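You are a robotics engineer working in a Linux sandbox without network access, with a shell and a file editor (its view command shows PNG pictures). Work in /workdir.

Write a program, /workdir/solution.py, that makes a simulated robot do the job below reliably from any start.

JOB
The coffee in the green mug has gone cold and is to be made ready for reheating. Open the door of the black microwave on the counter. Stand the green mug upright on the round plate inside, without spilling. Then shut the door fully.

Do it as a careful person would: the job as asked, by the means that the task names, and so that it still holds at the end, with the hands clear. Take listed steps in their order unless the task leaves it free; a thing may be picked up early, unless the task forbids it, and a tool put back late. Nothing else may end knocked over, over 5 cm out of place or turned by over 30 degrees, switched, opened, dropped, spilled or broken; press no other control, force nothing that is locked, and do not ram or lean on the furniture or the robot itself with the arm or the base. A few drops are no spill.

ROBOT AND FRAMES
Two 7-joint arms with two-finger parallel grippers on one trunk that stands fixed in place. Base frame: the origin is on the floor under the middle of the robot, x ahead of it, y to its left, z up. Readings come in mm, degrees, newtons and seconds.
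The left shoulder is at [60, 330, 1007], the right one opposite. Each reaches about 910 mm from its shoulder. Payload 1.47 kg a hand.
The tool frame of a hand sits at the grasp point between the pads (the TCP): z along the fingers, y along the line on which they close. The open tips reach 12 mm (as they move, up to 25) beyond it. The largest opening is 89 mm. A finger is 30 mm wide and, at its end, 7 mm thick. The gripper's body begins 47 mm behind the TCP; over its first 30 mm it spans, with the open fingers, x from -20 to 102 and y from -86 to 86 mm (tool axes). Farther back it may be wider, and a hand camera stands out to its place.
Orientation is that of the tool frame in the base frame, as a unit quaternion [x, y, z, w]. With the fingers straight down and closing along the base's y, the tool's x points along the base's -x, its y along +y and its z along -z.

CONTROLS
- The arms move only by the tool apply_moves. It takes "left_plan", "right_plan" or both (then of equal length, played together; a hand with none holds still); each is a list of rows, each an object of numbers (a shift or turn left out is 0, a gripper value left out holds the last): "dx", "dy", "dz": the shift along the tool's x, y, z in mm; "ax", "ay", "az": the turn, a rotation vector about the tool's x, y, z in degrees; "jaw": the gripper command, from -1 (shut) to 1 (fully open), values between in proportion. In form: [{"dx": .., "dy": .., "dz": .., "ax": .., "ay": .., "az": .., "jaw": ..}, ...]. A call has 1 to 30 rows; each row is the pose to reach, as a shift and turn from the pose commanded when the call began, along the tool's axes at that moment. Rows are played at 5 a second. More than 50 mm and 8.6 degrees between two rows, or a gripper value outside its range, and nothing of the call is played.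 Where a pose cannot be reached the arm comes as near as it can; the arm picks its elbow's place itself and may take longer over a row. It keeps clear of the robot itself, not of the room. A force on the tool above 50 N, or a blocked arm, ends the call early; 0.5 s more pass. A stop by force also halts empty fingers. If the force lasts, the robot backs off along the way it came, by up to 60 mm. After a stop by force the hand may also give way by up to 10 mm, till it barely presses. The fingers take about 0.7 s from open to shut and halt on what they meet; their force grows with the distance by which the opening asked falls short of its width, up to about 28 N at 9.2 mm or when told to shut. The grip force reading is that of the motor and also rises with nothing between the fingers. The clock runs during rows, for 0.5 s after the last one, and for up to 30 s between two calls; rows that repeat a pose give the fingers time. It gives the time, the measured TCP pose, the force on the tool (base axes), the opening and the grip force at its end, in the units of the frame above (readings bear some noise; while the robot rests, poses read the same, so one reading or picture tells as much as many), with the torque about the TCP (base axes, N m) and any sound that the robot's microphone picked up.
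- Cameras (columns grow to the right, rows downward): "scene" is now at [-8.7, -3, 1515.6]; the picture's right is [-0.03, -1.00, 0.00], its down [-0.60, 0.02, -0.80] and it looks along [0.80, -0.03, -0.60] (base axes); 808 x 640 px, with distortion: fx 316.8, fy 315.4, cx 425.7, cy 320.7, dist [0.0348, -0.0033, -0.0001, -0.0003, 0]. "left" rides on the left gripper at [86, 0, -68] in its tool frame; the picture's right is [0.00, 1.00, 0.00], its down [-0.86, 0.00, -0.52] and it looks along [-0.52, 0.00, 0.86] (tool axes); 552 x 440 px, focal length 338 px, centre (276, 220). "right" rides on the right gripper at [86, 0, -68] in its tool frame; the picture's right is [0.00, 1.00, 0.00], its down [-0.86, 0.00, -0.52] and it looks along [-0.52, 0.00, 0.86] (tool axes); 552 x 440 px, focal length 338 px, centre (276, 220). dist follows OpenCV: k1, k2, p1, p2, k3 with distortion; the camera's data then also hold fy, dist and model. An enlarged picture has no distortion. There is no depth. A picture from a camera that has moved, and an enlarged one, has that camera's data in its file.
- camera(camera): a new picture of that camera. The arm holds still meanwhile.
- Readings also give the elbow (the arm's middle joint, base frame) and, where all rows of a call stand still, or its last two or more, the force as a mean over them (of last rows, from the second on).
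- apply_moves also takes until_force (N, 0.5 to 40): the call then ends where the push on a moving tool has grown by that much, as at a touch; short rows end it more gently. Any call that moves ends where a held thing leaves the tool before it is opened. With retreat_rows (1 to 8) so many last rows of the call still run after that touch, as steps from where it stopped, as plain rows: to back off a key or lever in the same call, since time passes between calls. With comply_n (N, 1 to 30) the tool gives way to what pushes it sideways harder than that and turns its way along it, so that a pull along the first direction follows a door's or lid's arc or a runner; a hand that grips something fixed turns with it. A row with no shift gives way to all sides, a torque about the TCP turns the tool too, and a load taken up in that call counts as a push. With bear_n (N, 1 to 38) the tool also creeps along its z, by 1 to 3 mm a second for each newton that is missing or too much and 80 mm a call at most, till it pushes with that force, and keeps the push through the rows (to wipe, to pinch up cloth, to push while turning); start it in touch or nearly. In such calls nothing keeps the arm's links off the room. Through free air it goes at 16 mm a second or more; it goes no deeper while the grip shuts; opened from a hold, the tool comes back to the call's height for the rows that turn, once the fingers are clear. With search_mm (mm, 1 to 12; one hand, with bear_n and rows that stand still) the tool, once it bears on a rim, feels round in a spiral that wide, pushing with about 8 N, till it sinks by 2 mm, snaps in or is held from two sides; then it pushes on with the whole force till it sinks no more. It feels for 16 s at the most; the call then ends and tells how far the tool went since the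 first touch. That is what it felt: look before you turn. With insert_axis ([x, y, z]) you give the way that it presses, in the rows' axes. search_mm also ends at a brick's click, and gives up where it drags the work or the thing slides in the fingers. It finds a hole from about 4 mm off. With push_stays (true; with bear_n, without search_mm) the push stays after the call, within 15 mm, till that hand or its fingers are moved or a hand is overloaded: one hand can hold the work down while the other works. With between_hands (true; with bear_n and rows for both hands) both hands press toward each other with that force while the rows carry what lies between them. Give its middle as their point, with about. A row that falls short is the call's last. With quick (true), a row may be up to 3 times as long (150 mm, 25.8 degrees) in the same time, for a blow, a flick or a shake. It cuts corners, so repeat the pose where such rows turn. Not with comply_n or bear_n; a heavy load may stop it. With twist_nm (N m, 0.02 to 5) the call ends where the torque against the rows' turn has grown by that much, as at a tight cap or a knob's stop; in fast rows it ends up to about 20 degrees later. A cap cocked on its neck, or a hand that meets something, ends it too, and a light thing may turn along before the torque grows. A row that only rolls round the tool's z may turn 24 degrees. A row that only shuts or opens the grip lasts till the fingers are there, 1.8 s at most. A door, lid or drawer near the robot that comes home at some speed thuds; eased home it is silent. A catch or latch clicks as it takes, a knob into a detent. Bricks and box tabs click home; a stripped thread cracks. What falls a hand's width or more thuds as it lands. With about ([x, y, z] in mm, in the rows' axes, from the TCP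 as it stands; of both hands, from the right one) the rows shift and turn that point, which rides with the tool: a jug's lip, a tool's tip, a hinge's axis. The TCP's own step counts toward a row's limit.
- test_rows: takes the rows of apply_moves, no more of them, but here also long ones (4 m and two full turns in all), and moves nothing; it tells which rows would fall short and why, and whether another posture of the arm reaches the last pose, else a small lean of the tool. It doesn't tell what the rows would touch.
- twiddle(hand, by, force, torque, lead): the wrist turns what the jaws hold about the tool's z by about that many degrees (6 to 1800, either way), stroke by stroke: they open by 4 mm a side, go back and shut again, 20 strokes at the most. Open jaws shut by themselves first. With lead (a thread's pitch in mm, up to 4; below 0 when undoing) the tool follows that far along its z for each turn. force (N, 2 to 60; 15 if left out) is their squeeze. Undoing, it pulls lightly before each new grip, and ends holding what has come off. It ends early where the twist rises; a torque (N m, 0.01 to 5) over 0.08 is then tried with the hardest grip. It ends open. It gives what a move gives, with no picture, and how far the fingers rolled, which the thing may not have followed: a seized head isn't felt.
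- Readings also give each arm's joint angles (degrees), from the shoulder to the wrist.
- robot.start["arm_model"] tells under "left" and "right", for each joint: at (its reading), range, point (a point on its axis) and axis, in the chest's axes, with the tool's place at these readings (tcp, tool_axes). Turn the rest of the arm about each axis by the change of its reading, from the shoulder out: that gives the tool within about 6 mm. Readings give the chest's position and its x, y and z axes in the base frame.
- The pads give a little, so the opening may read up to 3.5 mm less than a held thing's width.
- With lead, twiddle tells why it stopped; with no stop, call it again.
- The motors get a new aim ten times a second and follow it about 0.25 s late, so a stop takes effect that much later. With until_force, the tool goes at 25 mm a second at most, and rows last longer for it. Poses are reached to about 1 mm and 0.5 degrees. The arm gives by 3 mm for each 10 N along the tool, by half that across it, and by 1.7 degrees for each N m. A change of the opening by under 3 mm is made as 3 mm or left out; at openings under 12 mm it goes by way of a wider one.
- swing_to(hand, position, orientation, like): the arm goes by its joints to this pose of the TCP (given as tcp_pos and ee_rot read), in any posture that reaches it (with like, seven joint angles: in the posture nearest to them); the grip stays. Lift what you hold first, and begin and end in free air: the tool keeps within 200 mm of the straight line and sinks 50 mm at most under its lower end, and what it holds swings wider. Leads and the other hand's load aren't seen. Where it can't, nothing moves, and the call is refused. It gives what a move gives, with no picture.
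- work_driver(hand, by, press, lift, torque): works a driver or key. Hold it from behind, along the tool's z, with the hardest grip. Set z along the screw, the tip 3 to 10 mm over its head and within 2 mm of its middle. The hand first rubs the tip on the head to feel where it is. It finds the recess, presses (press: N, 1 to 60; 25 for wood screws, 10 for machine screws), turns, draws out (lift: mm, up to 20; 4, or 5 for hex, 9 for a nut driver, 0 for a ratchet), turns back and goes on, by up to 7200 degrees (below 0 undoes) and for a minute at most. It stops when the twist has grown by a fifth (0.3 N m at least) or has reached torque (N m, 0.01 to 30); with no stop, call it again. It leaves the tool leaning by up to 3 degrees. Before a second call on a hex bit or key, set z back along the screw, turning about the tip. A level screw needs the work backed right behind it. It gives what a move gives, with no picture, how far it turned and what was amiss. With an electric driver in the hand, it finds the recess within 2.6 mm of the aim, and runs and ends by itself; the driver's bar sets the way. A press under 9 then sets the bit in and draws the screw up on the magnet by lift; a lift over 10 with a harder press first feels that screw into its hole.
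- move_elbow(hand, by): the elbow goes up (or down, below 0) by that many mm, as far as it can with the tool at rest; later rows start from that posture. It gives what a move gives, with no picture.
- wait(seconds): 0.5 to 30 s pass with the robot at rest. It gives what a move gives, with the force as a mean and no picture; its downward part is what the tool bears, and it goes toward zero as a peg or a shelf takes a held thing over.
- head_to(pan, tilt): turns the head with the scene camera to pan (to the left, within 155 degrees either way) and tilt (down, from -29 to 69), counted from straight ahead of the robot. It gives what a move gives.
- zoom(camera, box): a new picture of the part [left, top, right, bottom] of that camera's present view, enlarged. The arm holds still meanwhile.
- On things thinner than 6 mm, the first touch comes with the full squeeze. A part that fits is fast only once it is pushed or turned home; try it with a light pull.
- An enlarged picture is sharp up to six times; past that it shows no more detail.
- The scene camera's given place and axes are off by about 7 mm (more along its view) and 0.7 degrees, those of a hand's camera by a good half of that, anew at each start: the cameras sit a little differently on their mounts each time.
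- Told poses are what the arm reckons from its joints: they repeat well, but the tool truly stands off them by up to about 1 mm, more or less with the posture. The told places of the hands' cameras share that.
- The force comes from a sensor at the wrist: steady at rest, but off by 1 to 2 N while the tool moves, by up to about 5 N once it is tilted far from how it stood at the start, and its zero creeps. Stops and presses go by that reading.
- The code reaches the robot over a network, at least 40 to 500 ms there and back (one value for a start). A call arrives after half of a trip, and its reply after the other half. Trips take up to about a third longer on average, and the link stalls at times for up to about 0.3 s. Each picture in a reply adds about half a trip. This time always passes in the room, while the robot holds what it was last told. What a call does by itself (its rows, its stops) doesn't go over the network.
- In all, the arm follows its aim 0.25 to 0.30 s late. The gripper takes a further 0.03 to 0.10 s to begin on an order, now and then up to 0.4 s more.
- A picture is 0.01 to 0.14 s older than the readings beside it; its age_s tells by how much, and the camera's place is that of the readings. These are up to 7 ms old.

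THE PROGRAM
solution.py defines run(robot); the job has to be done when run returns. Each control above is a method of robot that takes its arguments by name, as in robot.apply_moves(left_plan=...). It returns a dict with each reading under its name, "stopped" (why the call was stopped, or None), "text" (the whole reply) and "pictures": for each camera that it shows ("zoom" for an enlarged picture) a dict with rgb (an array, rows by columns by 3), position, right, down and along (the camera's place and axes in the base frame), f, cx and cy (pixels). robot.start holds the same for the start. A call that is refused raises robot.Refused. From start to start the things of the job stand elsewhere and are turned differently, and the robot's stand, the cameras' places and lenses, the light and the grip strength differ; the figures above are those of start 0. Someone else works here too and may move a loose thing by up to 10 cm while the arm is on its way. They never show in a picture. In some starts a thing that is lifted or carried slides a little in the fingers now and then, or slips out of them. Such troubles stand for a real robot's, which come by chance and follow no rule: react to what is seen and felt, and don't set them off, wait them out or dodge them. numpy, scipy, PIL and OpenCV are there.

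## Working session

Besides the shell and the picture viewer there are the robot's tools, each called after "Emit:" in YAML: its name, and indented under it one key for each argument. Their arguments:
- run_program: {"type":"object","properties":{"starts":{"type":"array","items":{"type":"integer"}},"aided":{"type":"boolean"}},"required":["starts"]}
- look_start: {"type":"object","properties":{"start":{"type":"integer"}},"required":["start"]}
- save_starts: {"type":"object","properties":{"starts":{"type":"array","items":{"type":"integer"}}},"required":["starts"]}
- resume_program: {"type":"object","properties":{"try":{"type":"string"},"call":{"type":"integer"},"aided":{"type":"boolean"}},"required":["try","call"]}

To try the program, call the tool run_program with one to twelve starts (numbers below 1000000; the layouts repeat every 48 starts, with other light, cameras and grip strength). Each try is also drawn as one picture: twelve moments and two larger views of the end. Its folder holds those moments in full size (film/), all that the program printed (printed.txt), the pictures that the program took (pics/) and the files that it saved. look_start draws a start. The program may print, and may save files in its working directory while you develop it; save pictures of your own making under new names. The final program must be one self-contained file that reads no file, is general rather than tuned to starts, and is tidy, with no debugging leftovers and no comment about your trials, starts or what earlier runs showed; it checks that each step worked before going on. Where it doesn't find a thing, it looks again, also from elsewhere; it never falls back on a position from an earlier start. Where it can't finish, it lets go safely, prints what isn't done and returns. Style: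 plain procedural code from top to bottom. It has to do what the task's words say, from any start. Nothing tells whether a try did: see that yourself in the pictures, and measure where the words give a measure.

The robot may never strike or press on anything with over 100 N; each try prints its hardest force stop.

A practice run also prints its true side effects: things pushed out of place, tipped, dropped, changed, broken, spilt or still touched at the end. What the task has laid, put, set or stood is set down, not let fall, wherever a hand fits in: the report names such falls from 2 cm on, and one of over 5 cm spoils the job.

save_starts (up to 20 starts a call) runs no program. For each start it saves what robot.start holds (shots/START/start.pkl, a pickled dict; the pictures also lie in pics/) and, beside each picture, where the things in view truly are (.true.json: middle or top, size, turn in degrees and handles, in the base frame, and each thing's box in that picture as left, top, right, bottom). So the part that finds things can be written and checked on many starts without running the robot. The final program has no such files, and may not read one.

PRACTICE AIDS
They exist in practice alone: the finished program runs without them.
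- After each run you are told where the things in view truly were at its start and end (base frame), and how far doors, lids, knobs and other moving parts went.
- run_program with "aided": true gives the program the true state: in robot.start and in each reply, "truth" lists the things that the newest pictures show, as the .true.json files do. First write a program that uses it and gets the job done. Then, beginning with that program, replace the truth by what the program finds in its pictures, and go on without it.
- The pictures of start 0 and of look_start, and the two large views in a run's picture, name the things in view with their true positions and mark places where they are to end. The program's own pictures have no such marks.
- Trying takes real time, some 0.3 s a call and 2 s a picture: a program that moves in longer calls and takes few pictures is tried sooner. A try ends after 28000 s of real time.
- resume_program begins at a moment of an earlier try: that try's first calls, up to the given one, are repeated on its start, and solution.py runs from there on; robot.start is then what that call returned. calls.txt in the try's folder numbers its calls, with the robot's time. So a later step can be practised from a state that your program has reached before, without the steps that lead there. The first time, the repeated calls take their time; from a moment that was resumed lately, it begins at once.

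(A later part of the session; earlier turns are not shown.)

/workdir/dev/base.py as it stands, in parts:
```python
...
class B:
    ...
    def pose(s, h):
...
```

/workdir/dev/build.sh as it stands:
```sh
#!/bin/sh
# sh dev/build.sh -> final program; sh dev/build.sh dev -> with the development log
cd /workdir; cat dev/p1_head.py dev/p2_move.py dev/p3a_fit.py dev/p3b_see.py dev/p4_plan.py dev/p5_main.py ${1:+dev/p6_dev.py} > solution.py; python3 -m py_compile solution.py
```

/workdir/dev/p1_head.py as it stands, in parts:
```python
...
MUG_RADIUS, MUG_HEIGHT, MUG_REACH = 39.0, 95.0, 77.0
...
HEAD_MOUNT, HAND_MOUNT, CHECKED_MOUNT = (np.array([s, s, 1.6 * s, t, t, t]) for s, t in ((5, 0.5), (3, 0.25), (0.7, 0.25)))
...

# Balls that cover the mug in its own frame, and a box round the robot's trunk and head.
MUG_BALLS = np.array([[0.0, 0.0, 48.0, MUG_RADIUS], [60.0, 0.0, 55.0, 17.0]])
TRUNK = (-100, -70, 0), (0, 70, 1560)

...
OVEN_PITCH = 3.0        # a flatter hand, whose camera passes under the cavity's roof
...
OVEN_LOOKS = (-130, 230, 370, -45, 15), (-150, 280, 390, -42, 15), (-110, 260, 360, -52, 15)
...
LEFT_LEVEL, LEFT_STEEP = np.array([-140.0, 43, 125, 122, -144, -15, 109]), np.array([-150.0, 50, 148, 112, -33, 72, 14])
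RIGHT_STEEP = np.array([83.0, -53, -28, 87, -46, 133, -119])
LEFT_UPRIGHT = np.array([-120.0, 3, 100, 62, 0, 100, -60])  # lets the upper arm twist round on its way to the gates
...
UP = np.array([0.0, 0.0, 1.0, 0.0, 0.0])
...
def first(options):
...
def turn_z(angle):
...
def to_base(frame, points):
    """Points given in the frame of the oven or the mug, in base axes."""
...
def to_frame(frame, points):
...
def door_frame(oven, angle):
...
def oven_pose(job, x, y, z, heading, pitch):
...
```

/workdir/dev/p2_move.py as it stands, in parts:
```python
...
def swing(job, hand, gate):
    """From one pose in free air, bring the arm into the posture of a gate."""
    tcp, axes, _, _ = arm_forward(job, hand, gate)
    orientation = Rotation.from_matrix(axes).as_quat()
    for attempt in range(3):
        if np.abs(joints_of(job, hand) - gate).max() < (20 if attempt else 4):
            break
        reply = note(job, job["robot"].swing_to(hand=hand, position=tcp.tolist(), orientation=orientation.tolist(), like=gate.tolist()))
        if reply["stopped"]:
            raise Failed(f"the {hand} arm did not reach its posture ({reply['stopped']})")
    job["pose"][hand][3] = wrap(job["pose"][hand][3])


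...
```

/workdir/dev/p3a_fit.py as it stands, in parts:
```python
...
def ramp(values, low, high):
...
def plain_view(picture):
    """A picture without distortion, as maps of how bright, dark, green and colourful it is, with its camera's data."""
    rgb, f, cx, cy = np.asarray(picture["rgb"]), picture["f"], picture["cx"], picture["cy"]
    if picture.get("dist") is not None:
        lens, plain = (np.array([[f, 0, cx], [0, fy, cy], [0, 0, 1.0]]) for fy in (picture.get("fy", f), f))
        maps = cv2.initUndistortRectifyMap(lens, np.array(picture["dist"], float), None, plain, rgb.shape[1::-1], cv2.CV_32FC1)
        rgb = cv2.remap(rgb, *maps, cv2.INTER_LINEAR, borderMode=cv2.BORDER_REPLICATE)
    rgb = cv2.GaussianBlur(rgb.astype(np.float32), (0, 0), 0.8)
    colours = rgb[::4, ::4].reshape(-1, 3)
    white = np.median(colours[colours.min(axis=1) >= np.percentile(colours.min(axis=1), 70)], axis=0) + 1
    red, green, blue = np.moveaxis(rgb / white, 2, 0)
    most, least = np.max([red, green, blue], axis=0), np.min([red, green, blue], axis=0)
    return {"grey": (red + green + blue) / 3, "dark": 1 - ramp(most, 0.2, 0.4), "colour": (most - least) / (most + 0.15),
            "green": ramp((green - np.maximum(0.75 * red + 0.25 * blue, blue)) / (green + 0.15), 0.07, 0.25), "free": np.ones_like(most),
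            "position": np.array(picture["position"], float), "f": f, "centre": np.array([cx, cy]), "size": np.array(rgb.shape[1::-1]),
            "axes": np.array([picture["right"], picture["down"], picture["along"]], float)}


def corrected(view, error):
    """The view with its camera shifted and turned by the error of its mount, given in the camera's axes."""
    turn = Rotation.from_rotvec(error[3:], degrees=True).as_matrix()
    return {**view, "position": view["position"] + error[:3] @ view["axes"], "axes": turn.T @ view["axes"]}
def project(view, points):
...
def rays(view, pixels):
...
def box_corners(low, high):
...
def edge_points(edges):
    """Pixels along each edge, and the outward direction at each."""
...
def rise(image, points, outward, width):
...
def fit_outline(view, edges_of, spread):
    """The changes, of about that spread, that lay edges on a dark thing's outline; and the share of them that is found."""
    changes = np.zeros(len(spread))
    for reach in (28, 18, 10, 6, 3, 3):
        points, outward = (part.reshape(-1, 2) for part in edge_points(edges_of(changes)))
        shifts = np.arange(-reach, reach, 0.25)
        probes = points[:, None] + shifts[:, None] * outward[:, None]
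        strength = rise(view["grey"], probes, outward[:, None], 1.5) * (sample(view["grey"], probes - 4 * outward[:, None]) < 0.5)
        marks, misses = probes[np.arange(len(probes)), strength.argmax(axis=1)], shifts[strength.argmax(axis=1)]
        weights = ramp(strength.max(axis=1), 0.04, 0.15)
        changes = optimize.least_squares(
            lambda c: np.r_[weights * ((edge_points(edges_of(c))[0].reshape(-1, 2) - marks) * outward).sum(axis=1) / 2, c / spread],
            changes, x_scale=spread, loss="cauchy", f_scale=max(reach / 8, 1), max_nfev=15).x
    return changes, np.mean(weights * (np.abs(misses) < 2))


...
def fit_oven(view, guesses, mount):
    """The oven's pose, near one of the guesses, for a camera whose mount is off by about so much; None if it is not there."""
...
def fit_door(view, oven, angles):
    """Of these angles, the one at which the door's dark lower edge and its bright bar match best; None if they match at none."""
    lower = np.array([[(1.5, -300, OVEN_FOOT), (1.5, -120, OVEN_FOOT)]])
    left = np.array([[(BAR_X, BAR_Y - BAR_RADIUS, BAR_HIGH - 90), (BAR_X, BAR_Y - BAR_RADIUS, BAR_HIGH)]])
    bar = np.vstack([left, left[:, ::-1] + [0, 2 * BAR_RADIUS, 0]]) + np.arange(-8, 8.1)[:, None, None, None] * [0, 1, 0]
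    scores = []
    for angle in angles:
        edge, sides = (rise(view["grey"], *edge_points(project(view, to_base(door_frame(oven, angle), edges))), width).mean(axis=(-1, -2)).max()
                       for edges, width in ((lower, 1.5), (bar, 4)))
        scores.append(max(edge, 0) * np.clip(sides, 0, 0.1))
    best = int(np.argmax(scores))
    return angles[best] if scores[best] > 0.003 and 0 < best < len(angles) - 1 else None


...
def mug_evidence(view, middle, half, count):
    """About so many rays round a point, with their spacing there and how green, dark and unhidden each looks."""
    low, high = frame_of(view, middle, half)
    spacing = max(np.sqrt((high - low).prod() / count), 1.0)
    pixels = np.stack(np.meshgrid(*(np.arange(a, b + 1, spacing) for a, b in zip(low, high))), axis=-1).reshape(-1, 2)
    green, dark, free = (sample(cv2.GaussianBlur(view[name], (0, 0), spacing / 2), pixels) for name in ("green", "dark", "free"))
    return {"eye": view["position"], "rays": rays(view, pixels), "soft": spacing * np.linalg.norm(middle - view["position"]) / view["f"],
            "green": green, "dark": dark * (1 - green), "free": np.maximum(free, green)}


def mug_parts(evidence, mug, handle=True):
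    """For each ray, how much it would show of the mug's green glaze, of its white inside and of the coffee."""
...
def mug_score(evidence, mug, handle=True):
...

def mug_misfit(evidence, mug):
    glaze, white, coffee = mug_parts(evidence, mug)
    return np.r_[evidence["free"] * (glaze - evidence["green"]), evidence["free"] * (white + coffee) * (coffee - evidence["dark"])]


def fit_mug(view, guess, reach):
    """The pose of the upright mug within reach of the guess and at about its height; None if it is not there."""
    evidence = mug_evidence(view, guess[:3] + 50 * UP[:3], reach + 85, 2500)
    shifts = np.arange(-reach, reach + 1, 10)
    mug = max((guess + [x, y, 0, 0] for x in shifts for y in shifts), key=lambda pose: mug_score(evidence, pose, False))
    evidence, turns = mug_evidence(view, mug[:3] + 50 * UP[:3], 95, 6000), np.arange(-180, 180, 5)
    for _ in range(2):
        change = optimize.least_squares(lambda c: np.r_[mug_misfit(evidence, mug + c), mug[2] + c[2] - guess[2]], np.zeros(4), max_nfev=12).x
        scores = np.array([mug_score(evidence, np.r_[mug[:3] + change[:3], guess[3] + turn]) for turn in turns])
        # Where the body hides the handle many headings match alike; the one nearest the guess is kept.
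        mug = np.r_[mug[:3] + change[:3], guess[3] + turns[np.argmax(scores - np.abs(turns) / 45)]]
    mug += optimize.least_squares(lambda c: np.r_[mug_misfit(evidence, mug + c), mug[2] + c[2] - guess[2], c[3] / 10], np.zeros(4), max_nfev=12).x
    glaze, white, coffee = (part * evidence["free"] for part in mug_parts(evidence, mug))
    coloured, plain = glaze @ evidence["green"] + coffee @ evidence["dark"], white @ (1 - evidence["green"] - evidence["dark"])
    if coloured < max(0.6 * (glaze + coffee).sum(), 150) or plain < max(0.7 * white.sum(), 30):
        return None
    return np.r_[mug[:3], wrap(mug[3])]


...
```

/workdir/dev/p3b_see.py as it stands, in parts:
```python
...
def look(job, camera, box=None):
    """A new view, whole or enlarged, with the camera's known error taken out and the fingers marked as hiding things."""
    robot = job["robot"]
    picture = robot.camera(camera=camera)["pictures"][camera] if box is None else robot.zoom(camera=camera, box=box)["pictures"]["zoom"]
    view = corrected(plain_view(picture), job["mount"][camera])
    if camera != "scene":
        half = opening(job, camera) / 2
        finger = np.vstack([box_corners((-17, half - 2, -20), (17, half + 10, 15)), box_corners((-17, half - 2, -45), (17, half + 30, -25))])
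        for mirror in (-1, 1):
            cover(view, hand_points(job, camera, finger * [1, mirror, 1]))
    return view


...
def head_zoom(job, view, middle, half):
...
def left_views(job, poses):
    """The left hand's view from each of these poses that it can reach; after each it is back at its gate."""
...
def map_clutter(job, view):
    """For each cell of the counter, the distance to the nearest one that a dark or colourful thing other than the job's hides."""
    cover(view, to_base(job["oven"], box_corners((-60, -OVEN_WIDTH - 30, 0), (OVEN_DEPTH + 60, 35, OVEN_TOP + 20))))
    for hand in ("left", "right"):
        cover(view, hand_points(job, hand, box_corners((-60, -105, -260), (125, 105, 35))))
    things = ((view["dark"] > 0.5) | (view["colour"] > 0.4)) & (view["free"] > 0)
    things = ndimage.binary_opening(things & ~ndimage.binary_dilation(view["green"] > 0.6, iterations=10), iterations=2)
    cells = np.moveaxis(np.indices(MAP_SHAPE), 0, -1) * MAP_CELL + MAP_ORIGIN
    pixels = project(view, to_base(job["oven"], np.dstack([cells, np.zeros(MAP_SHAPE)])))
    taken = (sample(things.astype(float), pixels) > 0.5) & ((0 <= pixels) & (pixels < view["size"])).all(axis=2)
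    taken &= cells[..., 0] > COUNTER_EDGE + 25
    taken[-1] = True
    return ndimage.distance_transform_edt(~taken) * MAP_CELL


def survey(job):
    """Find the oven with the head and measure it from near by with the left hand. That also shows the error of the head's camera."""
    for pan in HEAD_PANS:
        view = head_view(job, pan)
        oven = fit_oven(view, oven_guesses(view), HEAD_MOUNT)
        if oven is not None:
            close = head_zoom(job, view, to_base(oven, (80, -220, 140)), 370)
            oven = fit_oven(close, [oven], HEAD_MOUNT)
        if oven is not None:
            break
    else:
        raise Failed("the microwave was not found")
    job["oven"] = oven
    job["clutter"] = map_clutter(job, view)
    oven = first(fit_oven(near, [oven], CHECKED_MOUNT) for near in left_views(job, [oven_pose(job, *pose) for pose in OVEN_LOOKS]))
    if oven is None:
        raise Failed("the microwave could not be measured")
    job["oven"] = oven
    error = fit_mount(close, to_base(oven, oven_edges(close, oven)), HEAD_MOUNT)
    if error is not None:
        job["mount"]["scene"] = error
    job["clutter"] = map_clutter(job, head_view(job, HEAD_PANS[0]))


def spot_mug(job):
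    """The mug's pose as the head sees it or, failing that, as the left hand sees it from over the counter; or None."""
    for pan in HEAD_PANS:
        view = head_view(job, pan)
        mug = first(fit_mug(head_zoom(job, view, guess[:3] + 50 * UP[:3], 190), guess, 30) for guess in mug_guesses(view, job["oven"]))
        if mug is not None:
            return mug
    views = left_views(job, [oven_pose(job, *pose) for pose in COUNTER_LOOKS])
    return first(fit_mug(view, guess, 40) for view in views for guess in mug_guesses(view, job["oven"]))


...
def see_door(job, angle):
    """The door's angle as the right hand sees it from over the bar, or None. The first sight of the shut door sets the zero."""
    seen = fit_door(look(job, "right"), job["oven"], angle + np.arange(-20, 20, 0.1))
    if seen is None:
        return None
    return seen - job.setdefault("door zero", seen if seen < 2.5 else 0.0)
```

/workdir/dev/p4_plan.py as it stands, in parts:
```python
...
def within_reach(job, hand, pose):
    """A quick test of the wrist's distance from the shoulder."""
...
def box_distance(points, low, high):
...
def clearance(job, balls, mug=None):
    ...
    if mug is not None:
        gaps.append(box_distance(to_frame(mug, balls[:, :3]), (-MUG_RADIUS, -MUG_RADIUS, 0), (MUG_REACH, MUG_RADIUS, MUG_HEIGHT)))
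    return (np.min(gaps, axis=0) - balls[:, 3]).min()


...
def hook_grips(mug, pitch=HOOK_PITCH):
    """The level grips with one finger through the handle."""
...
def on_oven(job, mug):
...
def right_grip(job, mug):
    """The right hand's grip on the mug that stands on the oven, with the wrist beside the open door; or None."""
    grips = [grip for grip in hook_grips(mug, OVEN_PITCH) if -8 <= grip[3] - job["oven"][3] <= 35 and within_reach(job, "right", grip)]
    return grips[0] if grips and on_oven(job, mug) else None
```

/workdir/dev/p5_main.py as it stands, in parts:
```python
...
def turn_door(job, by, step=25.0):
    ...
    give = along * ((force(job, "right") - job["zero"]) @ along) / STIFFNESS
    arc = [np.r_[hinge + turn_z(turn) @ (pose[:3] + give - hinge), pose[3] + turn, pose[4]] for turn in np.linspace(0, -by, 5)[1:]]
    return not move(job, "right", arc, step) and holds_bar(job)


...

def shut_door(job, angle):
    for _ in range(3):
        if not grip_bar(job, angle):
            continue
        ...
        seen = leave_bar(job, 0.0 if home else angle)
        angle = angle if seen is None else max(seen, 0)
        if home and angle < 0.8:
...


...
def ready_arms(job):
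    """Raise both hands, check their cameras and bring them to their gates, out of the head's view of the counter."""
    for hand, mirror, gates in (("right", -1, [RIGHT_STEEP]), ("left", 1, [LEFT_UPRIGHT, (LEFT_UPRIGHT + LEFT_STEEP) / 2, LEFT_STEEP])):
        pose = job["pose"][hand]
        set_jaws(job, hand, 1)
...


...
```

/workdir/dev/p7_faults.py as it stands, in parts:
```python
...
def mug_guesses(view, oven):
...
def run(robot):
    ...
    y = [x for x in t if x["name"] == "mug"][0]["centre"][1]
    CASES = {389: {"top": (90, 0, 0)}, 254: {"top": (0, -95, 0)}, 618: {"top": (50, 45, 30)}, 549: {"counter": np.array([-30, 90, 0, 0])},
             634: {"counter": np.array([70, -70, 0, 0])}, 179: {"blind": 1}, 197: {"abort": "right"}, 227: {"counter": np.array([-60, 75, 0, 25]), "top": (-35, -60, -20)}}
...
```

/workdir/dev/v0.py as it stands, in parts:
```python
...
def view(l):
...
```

Emit:
run_program:
  starts: [1018,1027,1035,1031,1024,1015,1051,1038]
  aided: true

```text
start 1018: the program ran to its end; ended at 321 s after 168 calls; force stops 0; side effects: none; picture: runs/027_start1018/film.png
truly, at the start (base frame, mm): microwave door middle [598.0, -144.0, 1041.0], turned to 0.0 degrees (shut 0.0, open 100.0); mug middle [611.0, 389.0, 947.0], turned -91.0 degrees; microwave power dial middle [570.0, -373.0, 1094.0], turned to 180.0 degrees (shut 0.0, open 180.0); microwave timer dial middle [570.0, -373.0, 997.0], turned to 0.0 degrees (shut 0.0, open 300.0)
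truly, at the end (base frame, mm): microwave door middle [598.0, -144.0, 1041.0], turned to 0.0 degrees (shut 0.0, open 100.0); mug middle [763.0, -135.0, 999.0], turned 99.0 degrees; microwave power dial middle [570.0, -373.0, 1094.0], turned to 180.0 degrees (shut 0.0, open 180.0); microwave timer dial middle [570.0, -373.0, 997.0], turned to 0.0 degrees (shut 0.0, open 300.0)
truly, parts that move: microwave door turns from 0 (shut) to 100 (open) degrees: 0 at the start, 0 to 86.5 on the way, 0 at the end; microwave power dial turns from 0 (shut) to 180 (open) degrees: 180 at the start, 180 to 180 on the way, 180 at the end; microwave timer dial turns from 0 (shut) to 300 (open) degrees: 0 at the start, 0 to 0 on the way, 0 at the end; coffee machine lid turns from 0 (shut) to 100 (open) degrees: -0 at the start, -0 to -0 on the way, -0 at the end; coffee machine switch turns from -7 (shut) to 7 (open) degrees: -7 at the start, -7 to -7 on the way, -7 at the end; microwave turntable turns from 0 (shut) to 90 (open) degrees: 0 at the start, 0 to 0 on the way, 0 at the end
fault {'top': (90, 0, 0)}
oven [586.5, 27.2, 900.0, 0.4]
shift plan True
shifted [684, -62, 1171, 116] [769, -42, 1169, 107]
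not taken right 211.9 [684, -62, 1171, 116] [770, -38, 1172, 105]
Done: the mug stands on the plate and the door is shut.

start 1027: the program ran to its end; ended at 270 s after 148 calls; force stops 0; side effects: none; picture: runs/027_start1027/film.png
truly, at the start (base frame, mm): microwave door middle [598.0, -44.0, 1041.0], turned to 0.0 degrees (shut 0.0, open 100.0); mug middle [723.0, 254.0, 947.0], turned 101.0 degrees; microwave plate top [763.0, -52.0, 952.0], turned -90.0 degrees; microwave power dial middle [570.0, -273.0, 1094.0], turned to 180.0 degrees (shut 0.0, open 180.0); microwave timer dial middle [570.0, -273.0, 997.0], turned to 0.0 degrees (shut 0.0, open 300.0)
truly, at the end (base frame, mm): microwave door middle [598.0, -44.0, 1041.0], turned to -0.0 degrees (shut 0.0, open 100.0); mug middle [762.0, -33.0, 999.0], turned 99.0 degrees; microwave power dial middle [570.0, -273.0, 1094.0], turned to 180.0 degrees (shut 0.0, open 180.0); microwave timer dial middle [570.0, -273.0, 997.0], turned to 0.0 degrees (shut 0.0, open 300.0)
truly, parts that move: microwave door turns from 0 (shut) to 100 (open) degrees: 0 at the start, 0 to 86.8 on the way, -0 at the end; microwave power dial turns from 0 (shut) to 180 (open) degrees: 180 at the start, 180 to 180 on the way, 180 at the end; microwave timer dial turns from 0 (shut) to 300 (open) degrees: 0 at the start, 0 to 0 on the way, 0 at the end; microwave turntable turns from 0 (shut) to 90 (open) degrees: 0 at the start, -0.5 to 0 on the way, -0.5 at the end; coffee machine switch turns from -7 (shut) to 7 (open) degrees: -7 at the start, -7 to -7 on the way, -7 at the end
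fault {'top': (0, -95, 0)}
oven [586.4, 129.3, 900.0, 0.2]
shift plan True
shifted [683, 40, 1170, 113] [684, -54, 1170, 113]
not taken right 162.0 [683, 40, 1170, 113] [685, -53, 1170, 113]
Done: the mug stands on the plate and the door is shut.

start 1035: the program ran to its end; ended at 265 s after 147 calls; force stops 0; side effects: none; picture: runs/027_start1035/film.png
truly, at the start (base frame, mm): microwave door middle [548.0, -94.0, 1041.0], turned to 0.0 degrees (shut 0.0, open 100.0); mug middle [638.0, 618.0, 947.0], turned 81.0 degrees; microwave power dial middle [520.0, -324.0, 1094.0], turned to 180.0 degrees (shut 0.0, open 180.0); microwave timer dial middle [520.0, -324.0, 997.0], turned to 0.0 degrees (shut 0.0, open 300.0)
truly, at the end (base frame, mm): microwave door middle [548.0, -94.0, 1041.0], turned to -0.0 degrees (shut 0.0, open 100.0); mug middle [705.0, -84.0, 999.0], turned 103.0 degrees; microwave power dial middle [520.0, -324.0, 1094.0], turned to 180.0 degrees (shut 0.0, open 180.0); microwave timer dial middle [520.0, -324.0, 997.0], turned to 0.0 degrees (shut 0.0, open 300.0)
truly, parts that move: microwave door turns from 0 (shut) to 100 (open) degrees: 0 at the start, 0 to 85.9 on the way, -0 at the end; microwave power dial turns from 0 (shut) to 180 (open) degrees: 180 at the start, 180 to 180 on the way, 180 at the end; microwave timer dial turns from 0 (shut) to 300 (open) degrees: 0 at the start, 0 to 0 on the way, 0 at the end; coffee machine lid turns from 0 (shut) to 100 (open) degrees: -0 at the start, -0 to -0 on the way, -0 at the end; coffee machine switch turns from -7 (shut) to 7 (open) degrees: -7 at the start, -7 to -7 on the way, -7 at the end; kettle switch turns from 0 (shut) to 14 (open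) degrees: 0 at the start, 0 to 0 on the way, 0 at the end; microwave turntable turns from 0 (shut) to 90 (open) degrees: 0 at the start, 0 to 0 on the way, -0 at the end
fault {'top': (50, 45, 30)}
oven [534.3, 77.1, 900.0, -0.1]
shift plan True
shifted [630, -12, 1170, 114] [676, 53, 1171, 136]
not taken right 166.2 [630, -12, 1170, 114] [675, 56, 1170, 135]
Done: the mug stands on the plate and the door is shut.

start 1031: the program ran to its end; ended at 266 s after 127 calls; force stops 0; side effects: none; picture: runs/027_start1031/film.png
truly, at the start (base frame, mm): microwave door middle [548.0, -44.0, 1041.0], turned to 0.0 degrees (shut 0.0, open 100.0); mug middle [566.0, 549.0, 947.0], turned -46.0 degrees; microwave power dial middle [520.0, -274.0, 1094.0], turned to 180.0 degrees (shut 0.0, open 180.0); microwave timer dial middle [520.0, -274.0, 997.0], turned to 0.0 degrees (shut 0.0, open 300.0); microwave turntable middle [713.0, -53.0, 948.0], turned to 0.0 degrees (shut 0.0, open 90.0)
truly, at the end (base frame, mm): microwave door middle [548.0, -44.0, 1041.0], turned to 0.0 degrees (shut 0.0, open 100.0); mug middle [712.0, -71.0, 999.0], turned -95.0 degrees; microwave power dial middle [520.0, -274.0, 1094.0], turned to 180.0 degrees (shut 0.0, open 180.0); microwave timer dial middle [520.0, -274.0, 997.0], turned to 0.0 degrees (shut 0.0, open 300.0); coffee machine switch middle [815.0, 492.0, 918.0], turned to -7.0 degrees (shut -7.0, open 7.0); coffee machine lid middle [938.0, 550.0, 1206.0], turned to -0.0 degrees (shut 0.0, open 100.0); coffee jug middle [872.0, 550.0, 1006.0], turned 180.0 degrees
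truly, parts that move: microwave door turns from 0 (shut) to 100 (open) degrees: 0 at the start, 0 to 86 on the way, 0 at the end; microwave power dial turns from 0 (shut) to 180 (open) degrees: 180 at the start, 180 to 180 on the way, 180 at the end; microwave timer dial turns from 0 (shut) to 300 (open) degrees: 0 at the start, 0 to 0 on the way, 0 at the end; microwave turntable turns from 0 (shut) to 90 (open) degrees: 0 at the start, -0.1 to 0.4 on the way, 0.4 at the end; coffee machine switch turns from -7 (shut) to 7 (open) degrees: -7 at the start, -7 to -7 on the way, -7 at the end; coffee machine lid turns from 0 (shut) to 100 (open) degrees: -0 at the start, -0 to -0 on the way, -0 at the end
fault {'counter': array([-30,  90,   0,   0])}
oven [535.6, 126.4, 900.0, 0.1]
not taken left 52.8 [523, 653, 899, -46] [553, 561, 899, -46]
Done: the mug stands on the plate and the door is shut.

start 1024: the program ran to its end; ended at 266 s after 128 calls; force stops 0; side effects: none; picture: runs/027_start1024/film.png
truly, at the start (base frame, mm): microwave door middle [598.0, -44.0, 1041.0], turned to 0.0 degrees (shut 0.0, open 100.0); mug middle [579.0, 634.0, 947.0], turned -110.0 degrees; microwave plate top [763.0, -53.0, 952.0], turned -90.0 degrees; microwave power dial middle [570.0, -274.0, 1094.0], turned to 180.0 degrees (shut 0.0, open 180.0); microwave timer dial middle [570.0, -274.0, 997.0], turned to 0.0 degrees (shut 0.0, open 300.0)
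truly, at the end (base frame, mm): microwave door middle [598.0, -44.0, 1041.0], turned to 0.0 degrees (shut 0.0, open 100.0); mug middle [762.0, -69.0, 999.0], turned -100.0 degrees; microwave power dial middle [570.0, -274.0, 1094.0], turned to 180.0 degrees (shut 0.0, open 180.0); microwave timer dial middle [570.0, -274.0, 997.0], turned to 0.0 degrees (shut 0.0, open 300.0)
truly, parts that move: microwave door turns from 0 (shut) to 100 (open) degrees: 0 at the start, 0 to 86.6 on the way, 0 at the end; microwave power dial turns from 0 (shut) to 180 (open) degrees: 180 at the start, 180 to 180 on the way, 180 at the end; microwave timer dial turns from 0 (shut) to 300 (open) degrees: 0 at the start, 0 to 0 on the way, 0 at the end; coffee machine switch turns from -7 (shut) to 7 (open) degrees: -7 at the start, -7 to -7 on the way, -7 at the end; coffee machine lid turns from 0 (shut) to 100 (open) degrees: -0 at the start, -0 to -0 on the way, -0 at the end; microwave turntable turns from 0 (shut) to 90 (open) degrees: 0 at the start, 0 to 0 on the way, -0 at the end
fault {'counter': array([ 70, -70,   0,   0])}
oven [587.2, 128.1, 900.0, 0.2]
not taken left 53.4 [654, 582, 899, -109] [586, 651, 899, -108]
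Done: the mug stands on the plate and the door is shut.

start 1015: the program ran to its end; ended at 224 s after 129 calls; force stops 0; side effects: none; picture: runs/027_start1015/film.png
truly, at the start (base frame, mm): microwave door middle [548.0, -94.0, 1041.0], turned to 0.0 degrees (shut 0.0, open 100.0); mug middle [567.0, 179.0, 947.0], turned 55.0 degrees; microwave power dial middle [520.0, -323.0, 1094.0], turned to 180.0 degrees (shut 0.0, open 180.0); microwave timer dial middle [520.0, -323.0, 997.0], turned to 0.0 degrees (shut 0.0, open 300.0)
truly, at the end (base frame, mm): microwave door middle [548.0, -94.0, 1041.0], turned to -0.0 degrees (shut 0.0, open 100.0); mug middle [709.0, -83.0, 999.0], turned 99.0 degrees; microwave power dial middle [520.0, -323.0, 1094.0], turned to 180.0 degrees (shut 0.0, open 180.0); microwave timer dial middle [520.0, -323.0, 997.0], turned to 0.0 degrees (shut 0.0, open 300.0); coffee machine lid middle [938.0, 501.0, 1206.0], turned to -0.0 degrees (shut 0.0, open 100.0); coffee machine switch middle [815.0, 442.0, 918.0], turned to -7.0 degrees (shut -7.0, open 7.0); coffee jug middle [872.0, 500.0, 1006.0], turned 180.0 degrees
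truly, parts that move: microwave door turns from 0 (shut) to 100 (open) degrees: 0 at the start, 0 to 86.3 on the way, -0 at the end; microwave power dial turns from 0 (shut) to 180 (open) degrees: 180 at the start, 180 to 180 on the way, 180 at the end; microwave timer dial turns from 0 (shut) to 300 (open) degrees: 0 at the start, 0 to 0 on the way, 0 at the end; coffee machine lid turns from 0 (shut) to 100 (open) degrees: -0 at the start, -0 to -0 on the way, -0 at the end; coffee machine switch turns from -7 (shut) to 7 (open) degrees: -7 at the start, -7 to -7 on the way, -7 at the end; microwave turntable turns from 0 (shut) to 90 (open) degrees: 0 at the start, 0 to 0.1 on the way, 0.1 at the end
fault {'blind': 1}
oven [534.4, 80.0, 900.0, -0.0]
Done: the mug stands on the plate and the door is shut.

start 1051: the program ran to its end; ended at 164 s after 89 calls; force stops 0; side effects: none; picture: runs/027_start1051/film.png
truly, at the start (base frame, mm): microwave door middle [598.0, -44.0, 1041.0], turned to 0.0 degrees (shut 0.0, open 100.0); mug middle [601.0, 197.0, 947.0], turned -116.0 degrees; microwave plate top [763.0, -53.0, 952.0], turned -90.0 degrees; microwave power dial middle [570.0, -274.0, 1094.0], turned to 180.0 degrees (shut 0.0, open 180.0); microwave timer dial middle [570.0, -274.0, 997.0], turned to 0.0 degrees (shut 0.0, open 300.0)
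truly, at the end (base frame, mm): microwave door middle [413.0, 105.0, 1041.0], turned to 87.1 degrees (shut 0.0, open 100.0); mug middle [763.0, -67.0, 999.0], turned -98.0 degrees; microwave plate top [763.0, -53.0, 952.0], turned -90.0 degrees; microwave turntable middle [763.0, -53.0, 948.0], turned to 0.1 degrees (shut 0.0, open 90.0); microwave power dial middle [570.0, -274.0, 1094.0], turned to 180.0 degrees (shut 0.0, open 180.0)
truly, parts that move: microwave door turns from 0 (shut) to 100 (open) degrees: 0 at the start, 0 to 87.1 on the way, 87.1 at the end; microwave power dial turns from 0 (shut) to 180 (open) degrees: 180 at the start, 180 to 180 on the way, 180 at the end; microwave timer dial turns from 0 (shut) to 300 (open) degrees: 0 at the start, 0 to 0 on the way, 0 at the end; microwave turntable turns from 0 (shut) to 90 (open) degrees: 0 at the start, 0 to 0.1 on the way, 0.1 at the end; coffee machine switch turns from -7 (shut) to 7 (open) degrees: -7 at the start, -7 to -7 on the way, -7 at the end
fault {'abort': 'right'}
oven [586.3, 131.2, 900.0, 0.1]
Not done: standing the mug on the plate and shutting the door; injected.

start 1038: the program ran to its end; ended at 304 s after 171 calls; force stops 0; side effects: none; picture: runs/027_start1038/film.png
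truly, at the start (base frame, mm): microwave door middle [548.0, -94.0, 1041.0], turned to 0.0 degrees (shut 0.0, open 100.0); mug middle [685.0, 227.0, 947.0], turned 166.0 degrees; microwave power dial middle [520.0, -324.0, 1094.0], turned to 180.0 degrees (shut 0.0, open 180.0); microwave timer dial middle [520.0, -324.0, 997.0], turned to 0.0 degrees (shut 0.0, open 300.0); microwave turntable middle [713.0, -103.0, 948.0], turned to 0.0 degrees (shut 0.0, open 90.0)
truly, at the end (base frame, mm): microwave door middle [548.0, -94.0, 1041.0], turned to 0.0 degrees (shut 0.0, open 100.0); mug middle [706.0, -84.0, 999.0], turned 100.0 degrees; microwave power dial middle [520.0, -324.0, 1094.0], turned to 180.0 degrees (shut 0.0, open 180.0); microwave timer dial middle [520.0, -324.0, 997.0], turned to 0.0 degrees (shut 0.0, open 300.0)
truly, parts that move: microwave door turns from 0 (shut) to 100 (open) degrees: 0 at the start, 0 to 85.7 on the way, 0 at the end; microwave power dial turns from 0 (shut) to 180 (open) degrees: 180 at the start, 180 to 180 on the way, 180 at the end; microwave timer dial turns from 0 (shut) to 300 (open) degrees: 0 at the start, 0 to 0 on the way, 0 at the end; microwave turntable turns from 0 (shut) to 90 (open) degrees: 0 at the start, 0 to 0.5 on the way, 0.5 at the end; coffee machine lid turns from 0 (shut) to 100 (open) degrees: -0 at the start, -0 to -0 on the way, -0 at the end; coffee machine switch turns from -7 (shut) to 7 (open) degrees: -7 at the start, -7 to -7 on the way, -7 at the end
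fault {'counter': array([-60,  75,   0,  25]), 'top': (-35, -60, -20)}
oven [533.7, 76.0, 900.0, 0.1]
not taken left 41.0 [642, 296, 899, 191] [702, 221, 899, 167]
shift plan True
shifted [630, -14, 1170, 116] [597, -75, 1170, 91]
not taken right 203.7 [630, -14, 1170, 116] [598, -71, 1170, 92]
Done: the mug stands on the plate and the door is shut.
```

```bash
cd /workdir; sh dev/build.sh
```

```text
(no output)
```

```bash
cd /workdir; for d in runs/027_*; do echo "$d: $(grep -E '^(door|home)' $d/trace.txt | tr '\n' ';' | cut -c1-330)"; done; grep -c "development" solution.py; awk 'length>130{print FILENAME": "FNR": "length}' dev/p1_head.py dev/p2_move.py dev/p3a_fit.py dev/p3b_see.py dev/p4_plan.py dev/p5_main.py
```

```text
runs/027_start1015: door 16 0.0 0.0 -0.4;door 17 86.0 86.3 -0.4;door 23 86.0 86.2 -0.4;home True 0.7 [-16, 1, -4];door 24 0.0 -0.1 -0.4;
runs/027_start1018: door 24 0.0 0.0 1.4;door 25 86.1 87.2 1.4;door 32 86.1 87.2 1.4;home True -0.1 [-16, 0, 0];door 33 0.0 0.2 1.4;
runs/027_start1024: door 15 0.0 0.0 0.9;door 16 86.0 86.4 0.9;door 22 86.0 86.4 0.9;home True 0.0 [-17, -1, -1];door 23 0.0 -0.1 0.9;
runs/027_start1027: door 19 0.0 0.0 1.1;door 20 86.1 86.2 1.1;door 27 86.1 86.2 1.1;home True 0.3 [-19, 1, -2];door 28 0.0 -0.1 1.1;
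runs/027_start1031: door 15 0.0 0.0 0.3;door 16 86.1 86.7 0.3;door 22 86.1 86.8 0.3;home True -0.0 [-16, -1, 0];door 23 0.0 -0.1 0.3;
runs/027_start1035: door 19 0.0 0.0 0.0;door 20 86.0 86.6 0.0;door 27 86.0 86.8 0.0;home True 0.6 [-19, 0, -5];door 28 0.0 0.0 0.0;
runs/027_start1038: door 25 0.0 0.0 -0.2;door 26 86.1 86.9 -0.2;door 33 86.1 86.7 -0.2;home True -0.1 [-18, -3, 0];door 34 0.0 0.1 -0.2;
runs/027_start1051: door 14 0.0 0.0 0.8;door 15 86.1 85.9 0.8;
0
dev/p2_move.py: 81: 136
dev/p3a_fit.py: 20: 137
dev/p3a_fit.py: 21: 135
dev/p3a_fit.py: 90: 132
dev/p3a_fit.py: 137: 144
dev/p3a_fit.py: 152: 137
dev/p3a_fit.py: 182: 131
dev/p3a_fit.py: 192: 141
dev/p3a_fit.py: 196: 146
dev/p3b_see.py: 6: 136
dev/p3b_see.py: 10: 141
dev/p3b_see.py: 65: 133
dev/p3b_see.py: 78: 131
dev/p3b_see.py: 92: 135
dev/p4_plan.py: 85: 134
dev/p4_plan.py: 216: 135
dev/p5_main.py: 200: 131
dev/p5_main.py: 265: 136
```

View /workdir/runs/027_start1018/film.png

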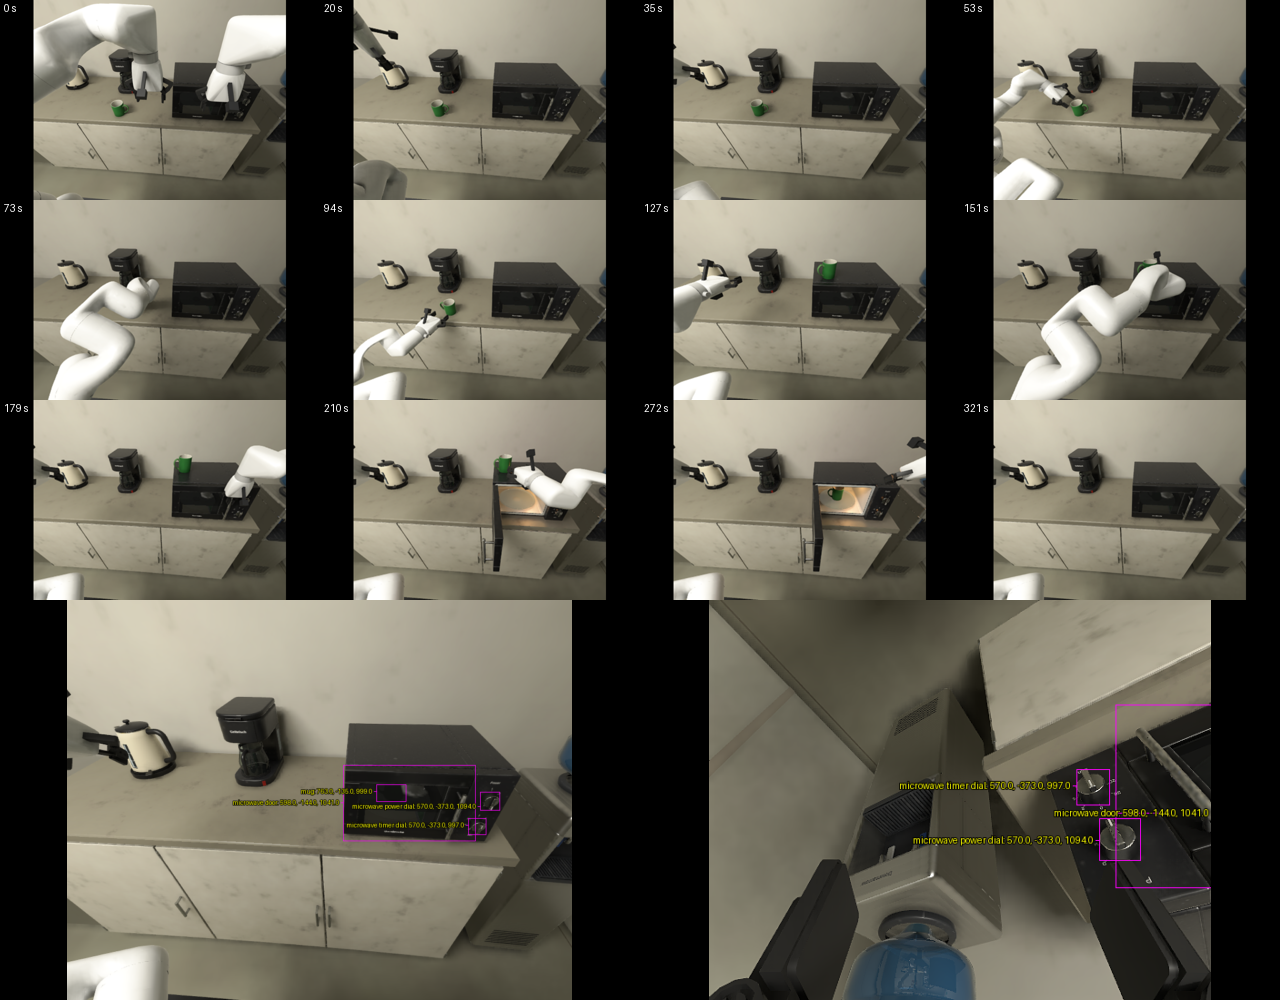

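```bash
cd /workdir; python3 - <<'E'
def sub(f,a,b):
    f='dev/'+f; s=open(f).read(); assert s.count(a)==1,(f,a,s.count(a)); open(f,'w').write(s.replace(a,b))
sub('p2_move.py','''    orientation = Rotation.from_matrix(axes).as_quat()
''','''    goal = {"position": tcp.tolist(), "orientation": Rotation.from_matrix(axes).as_quat().tolist(), "like": gate.tolist()}
''')
sub('p2_move.py','swing_to(hand=hand, position=tcp.tolist(), orientation=orientation.tolist(), like=gate.tolist())','swing_to(hand=hand, **goal)')
sub('p3a_fit.py','''    return {"grey": (red + green + blue) / 3, "dark": 1 - ramp(most, 0.2, 0.4), "colour": (most - least) / (most + 0.15),
            "green": ramp((green - np.maximum(0.75 * red + 0.25 * blue, blue)) / (green + 0.15), 0.07, 0.25), "free": np.ones_like(most),
            "position": np.array(picture["position"], float), "f": f, "centre": np.array([cx, cy]), "size": np.array(rgb.shape[1::-1]),
            "axes": np.array([picture["right"], picture["down"], picture["along"]], float)}
''','''    return {"grey": (red + green + blue) / 3,
            "dark": 1 - ramp(most, 0.2, 0.4),
            "green": ramp((green - np.maximum(0.75 * red + 0.25 * blue, blue)) / (green + 0.15), 0.07, 0.25),
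            "colour": (most - least) / (most + 0.15),
            "free": np.ones_like(most),
            "position": np.array(picture["position"], float),
            "axes": np.array([picture["right"], picture["down"], picture["along"]], float),
            "f": f, "centre": np.array([cx, cy]), "size": np.array(rgb.shape[1::-1])}
''')
sub('p3a_fit.py','''        changes = optimize.least_squares(
            lambda c: np.r_[weights * ((edge_points(edges_of(c))[0].reshape(-1, 2) - marks) * outward).sum(axis=1) / 2, c / spread],
            changes, x_scale=spread, loss="cauchy", f_scale=max(reach / 8, 1), max_nfev=15).x
''','''
        def misfit(tried):
            gaps = ((edge_points(edges_of(tried))[0].reshape(-1, 2) - marks) * outward).sum(axis=1)
            return np.r_[weights * gaps / 2, tried / spread]

        changes = optimize.least_squares(misfit, changes, x_scale=spread, loss="cauchy", f_scale=max(reach / 8, 1), max_nfev=15).x
''')
sub('p3a_fit.py','''        edge, sides = (rise(view["grey"], *edge_points(project(view, to_base(door_frame(oven, angle), edges))), width).mean(axis=(-1, -2)).max()
                       for edges, width in ((lower, 1.5), (bar, 4)))
''','''        door = door_frame(oven, angle)
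        edge, sides = (rise(view["grey"], *edge_points(project(view, to_base(door, edges))), width).mean(axis=(-1, -2)).max()
                       for edges, width in ((lower, 1.5), (bar, 4)))
''')
sub('p3a_fit.py','''    return {"eye": view["position"], "rays": rays(view, pixels), "soft": spacing * np.linalg.norm(middle - view["position"]) / view["f"],
''','''    return {"eye": view["position"], "rays": rays(view, pixels),
            "soft": spacing * np.linalg.norm(middle - view["position"]) / view["f"],
''')
sub('p3a_fit.py','''def mug_misfit(evidence, mug):
    glaze, white, coffee = mug_parts(evidence, mug)
    return np.r_[evidence["free"] * (glaze - evidence["green"]), evidence["free"] * (white + coffee) * (coffee - evidence["dark"])]
''','''def refine_mug(evidence, mug, height, stiffness):
    """The pose near this one that explains the rays best. It is drawn to that height and, so stiffly, to its heading."""
    def misfit(change):
        glaze, white, coffee = mug_parts(evidence, mug + change)
        return np.r_[evidence["free"] * (glaze - evidence["green"]),
                     evidence["free"] * (white + coffee) * (coffee - evidence["dark"]),
                     mug[2] + change[2] - height, stiffness * change[3]]

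    return mug + optimize.least_squares(misfit, np.zeros(4), max_nfev=12).x
''')
sub('p3a_fit.py','''        change = optimize.least_squares(lambda c: np.r_[mug_misfit(evidence, mug + c), mug[2] + c[2] - guess[2]], np.zeros(4), max_nfev=12).x
        scores = np.array([mug_score(evidence, np.r_[mug[:3] + change[:3], guess[3] + turn]) for turn in turns])
        # Where the body hides the handle many headings match alike; the one nearest the guess is kept.
        mug = np.r_[mug[:3] + change[:3], guess[3] + turns[np.argmax(scores - np.abs(turns) / 45)]]
    mug += optimize.least_squares(lambda c: np.r_[mug_misfit(evidence, mug + c), mug[2] + c[2] - guess[2], c[3] / 10], np.zeros(4), max_nfev=12).x
''','''        place = refine_mug(evidence, mug, guess[2], 0.0)[:3]
        scores = np.array([mug_score(evidence, np.r_[place, guess[3] + turn]) for turn in turns])
        # Where the body hides the handle many headings match alike; the one nearest the guess is kept.
        mug = np.r_[place, guess[3] + turns[np.argmax(scores - np.abs(turns) / 45)]]
    mug = refine_mug(evidence, mug, guess[2], 0.1)
''')
sub('p3b_see.py','''    picture = robot.camera(camera=camera)["pictures"][camera] if box is None else robot.zoom(camera=camera, box=box)["pictures"]["zoom"]
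''','''    if box is None:
        picture = robot.camera(camera=camera)["pictures"][camera]
    else:
        picture = robot.zoom(camera=camera, box=box)["pictures"]["zoom"]
''')
sub('p3b_see.py','''        finger = np.vstack([box_corners((-17, half - 2, -20), (17, half + 10, 15)), box_corners((-17, half - 2, -45), (17, half + 30, -25))])
''','''        finger = np.vstack([box_corners((-17, half - 2, -20), (17, half + 10, 15)),
                            box_corners((-17, half - 2, -45), (17, half + 30, -25))])
''')
sub('p3b_see.py','"""Find the oven with the head and measure it from near by with the left hand. That also shows the error of the head\'s camera."""',
    '"""Find the oven with the head and measure it with the left hand. That also shows the error of the head\'s camera."""')
sub('p3b_see.py','''    oven = first(fit_oven(near, [oven], CHECKED_MOUNT) for near in left_views(job, [oven_pose(job, *pose) for pose in OVEN_LOOKS]))
''','''    views = left_views(job, [oven_pose(job, *pose) for pose in OVEN_LOOKS])
    oven = first(fit_oven(near, [oven], CHECKED_MOUNT) for near in views)
''')
sub('p3b_see.py','''        mug = first(fit_mug(head_zoom(job, view, guess[:3] + 50 * UP[:3], 190), guess, 30) for guess in mug_guesses(view, job["oven"]))
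''','''        guesses = mug_guesses(view, job["oven"])
        mug = first(fit_mug(head_zoom(job, view, guess[:3] + 50 * UP[:3], 190), guess, 30) for guess in guesses)
''')
sub('p3b_see.py','    taken[-1] = True\n','    taken[-1] = True  # the wall\n')
sub('p3b_see.py','''    return seen - job.setdefault("door zero", seen if seen < 2.5 else 0.0)
''','''    return max(seen - job.setdefault("door zero", seen if abs(seen) < 2.5 else 0.0), 0.0)
''')
sub('p5_main.py','angle = angle if seen is None else max(seen, 0)','angle = angle if seen is None else seen')
sub('p4_plan.py','''        gaps.append(box_distance(to_frame(mug, balls[:, :3]), (-MUG_RADIUS, -MUG_RADIUS, 0), (MUG_REACH, MUG_RADIUS, MUG_HEIGHT)))
''','''        gaps.append(box_distance(to_frame(mug, balls[:, :3]), *MUG_BOX))
''') if open('dev/p4_plan.py').read().count('(-MUG_RADIUS, -MUG_RADIUS, 0)') else None
sub('p1_head.py','''# Balls that cover the mug in its own frame, and a box round the robot's trunk and head.
MUG_BALLS = np.array([[0.0, 0.0, 48.0, MUG_RADIUS], [60.0, 0.0, 55.0, 17.0]])
''','''# Balls and a box that cover the mug in its own frame, and a box round the robot's trunk and head.
MUG_BALLS = np.array([[0.0, 0.0, 48.0, MUG_RADIUS], [60.0, 0.0, 55.0, 17.0]])
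MUG_BOX = (-MUG_RADIUS, -MUG_RADIUS, 0), (MUG_REACH, MUG_RADIUS, MUG_HEIGHT)
''')
sub('p4_plan.py','''    grips = [grip for grip in hook_grips(mug, OVEN_PITCH) if -8 <= grip[3] - job["oven"][3] <= 35 and within_reach(job, "right", grip)]
    return grips[0] if grips and on_oven(job, mug) else None
''','''    grips = hook_grips(mug, OVEN_PITCH) if on_oven(job, mug) else []
    return first(grip for grip in grips if -8 <= grip[3] - job["oven"][3] <= 35 and within_reach(job, "right", grip))
''')
sub('p5_main.py','''    arc = [np.r_[hinge + turn_z(turn) @ (pose[:3] + give - hinge), pose[3] + turn, pose[4]] for turn in np.linspace(0, -by, 5)[1:]]
''','''    spoke = pose[:3] + give - hinge
    arc = [np.r_[hinge + turn_z(turn) @ spoke, pose[3] + turn, pose[4]] for turn in np.linspace(0, -by, 5)[1:]]
''')
sub('p5_main.py','''    for hand, mirror, gates in (("right", -1, [RIGHT_STEEP]), ("left", 1, [LEFT_UPRIGHT, (LEFT_UPRIGHT + LEFT_STEEP) / 2, LEFT_STEEP])):
''','''    left_gates = [LEFT_UPRIGHT, (LEFT_UPRIGHT + LEFT_STEEP) / 2, LEFT_STEEP]
    for hand, mirror, gates in (("right", -1, [RIGHT_STEEP]), ("left", 1, left_gates)):
''')
sub('p5_main.py','''def shut_door(job, angle):
''','''def shut_door(job, angle):
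    """Swing the door to, press it into its catch and see that it stays there."""
''')
E
sh dev/build.sh; awk 'length>130{print FNR": "length": "$0}' solution.py; python3 -m pyflakes solution.py 2>/dev/null; grep -n -B3 '^# ------' solution.py | grep -v '^--' | cut -c1-60 | head -60
sed -i 's/254: {"top": (0, -95, 0)}/254: {"top": (0, -20, 40)}/; s/618: {"top": (50, 45, 30)}/618: {"top": (-10, -90, -40)}/' dev/p7_faults.py; sh dev/build.sh dev; cat dev/p7_faults.py >> solution.py
```

```text
703: 134:     if joints is None or not all(within_reach(job, hand, pose) and clearance(job, placed(balls, pose), mug) >= gap for pose in poses):
92-    """A step that could not be done."""
93-
94-
95:# -------------------------------------------------------
163-HAND_BALLS = np.vstack([capsule_balls(*capsule) for caps
164-
165-
166:# ------------------------------------------------------
256-        note(job, job["robot"].move_elbow(hand="right", 
257-
258-
259:# ------------------------------------------------------
319-    return np.clip([corners.min(axis=0), corners.max(axi
320-
321-
322:# ------------------------------------------------------
407-    return angles[best] if scores[best] > 0.003 and 0 < 
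408-
409-
410:# ------------------------------------------------------
489-    return guesses
490-
491-
492:# ------------------------------------------------------
616-    return max(seen - job.setdefault("door zero", seen i
617-
618-
619:# ------------------------------------------------------
835-    return first(grip for grip in grips if -8 <= grip[3]
836-
837-
838:# ------------------------------------------------------
980-    return done
981-
982-
983:# ------------------------------------------------------
1097-    raise Failed("the door could not be shut")
1098-
1099-
1100:# -----------------------------------------------------
```

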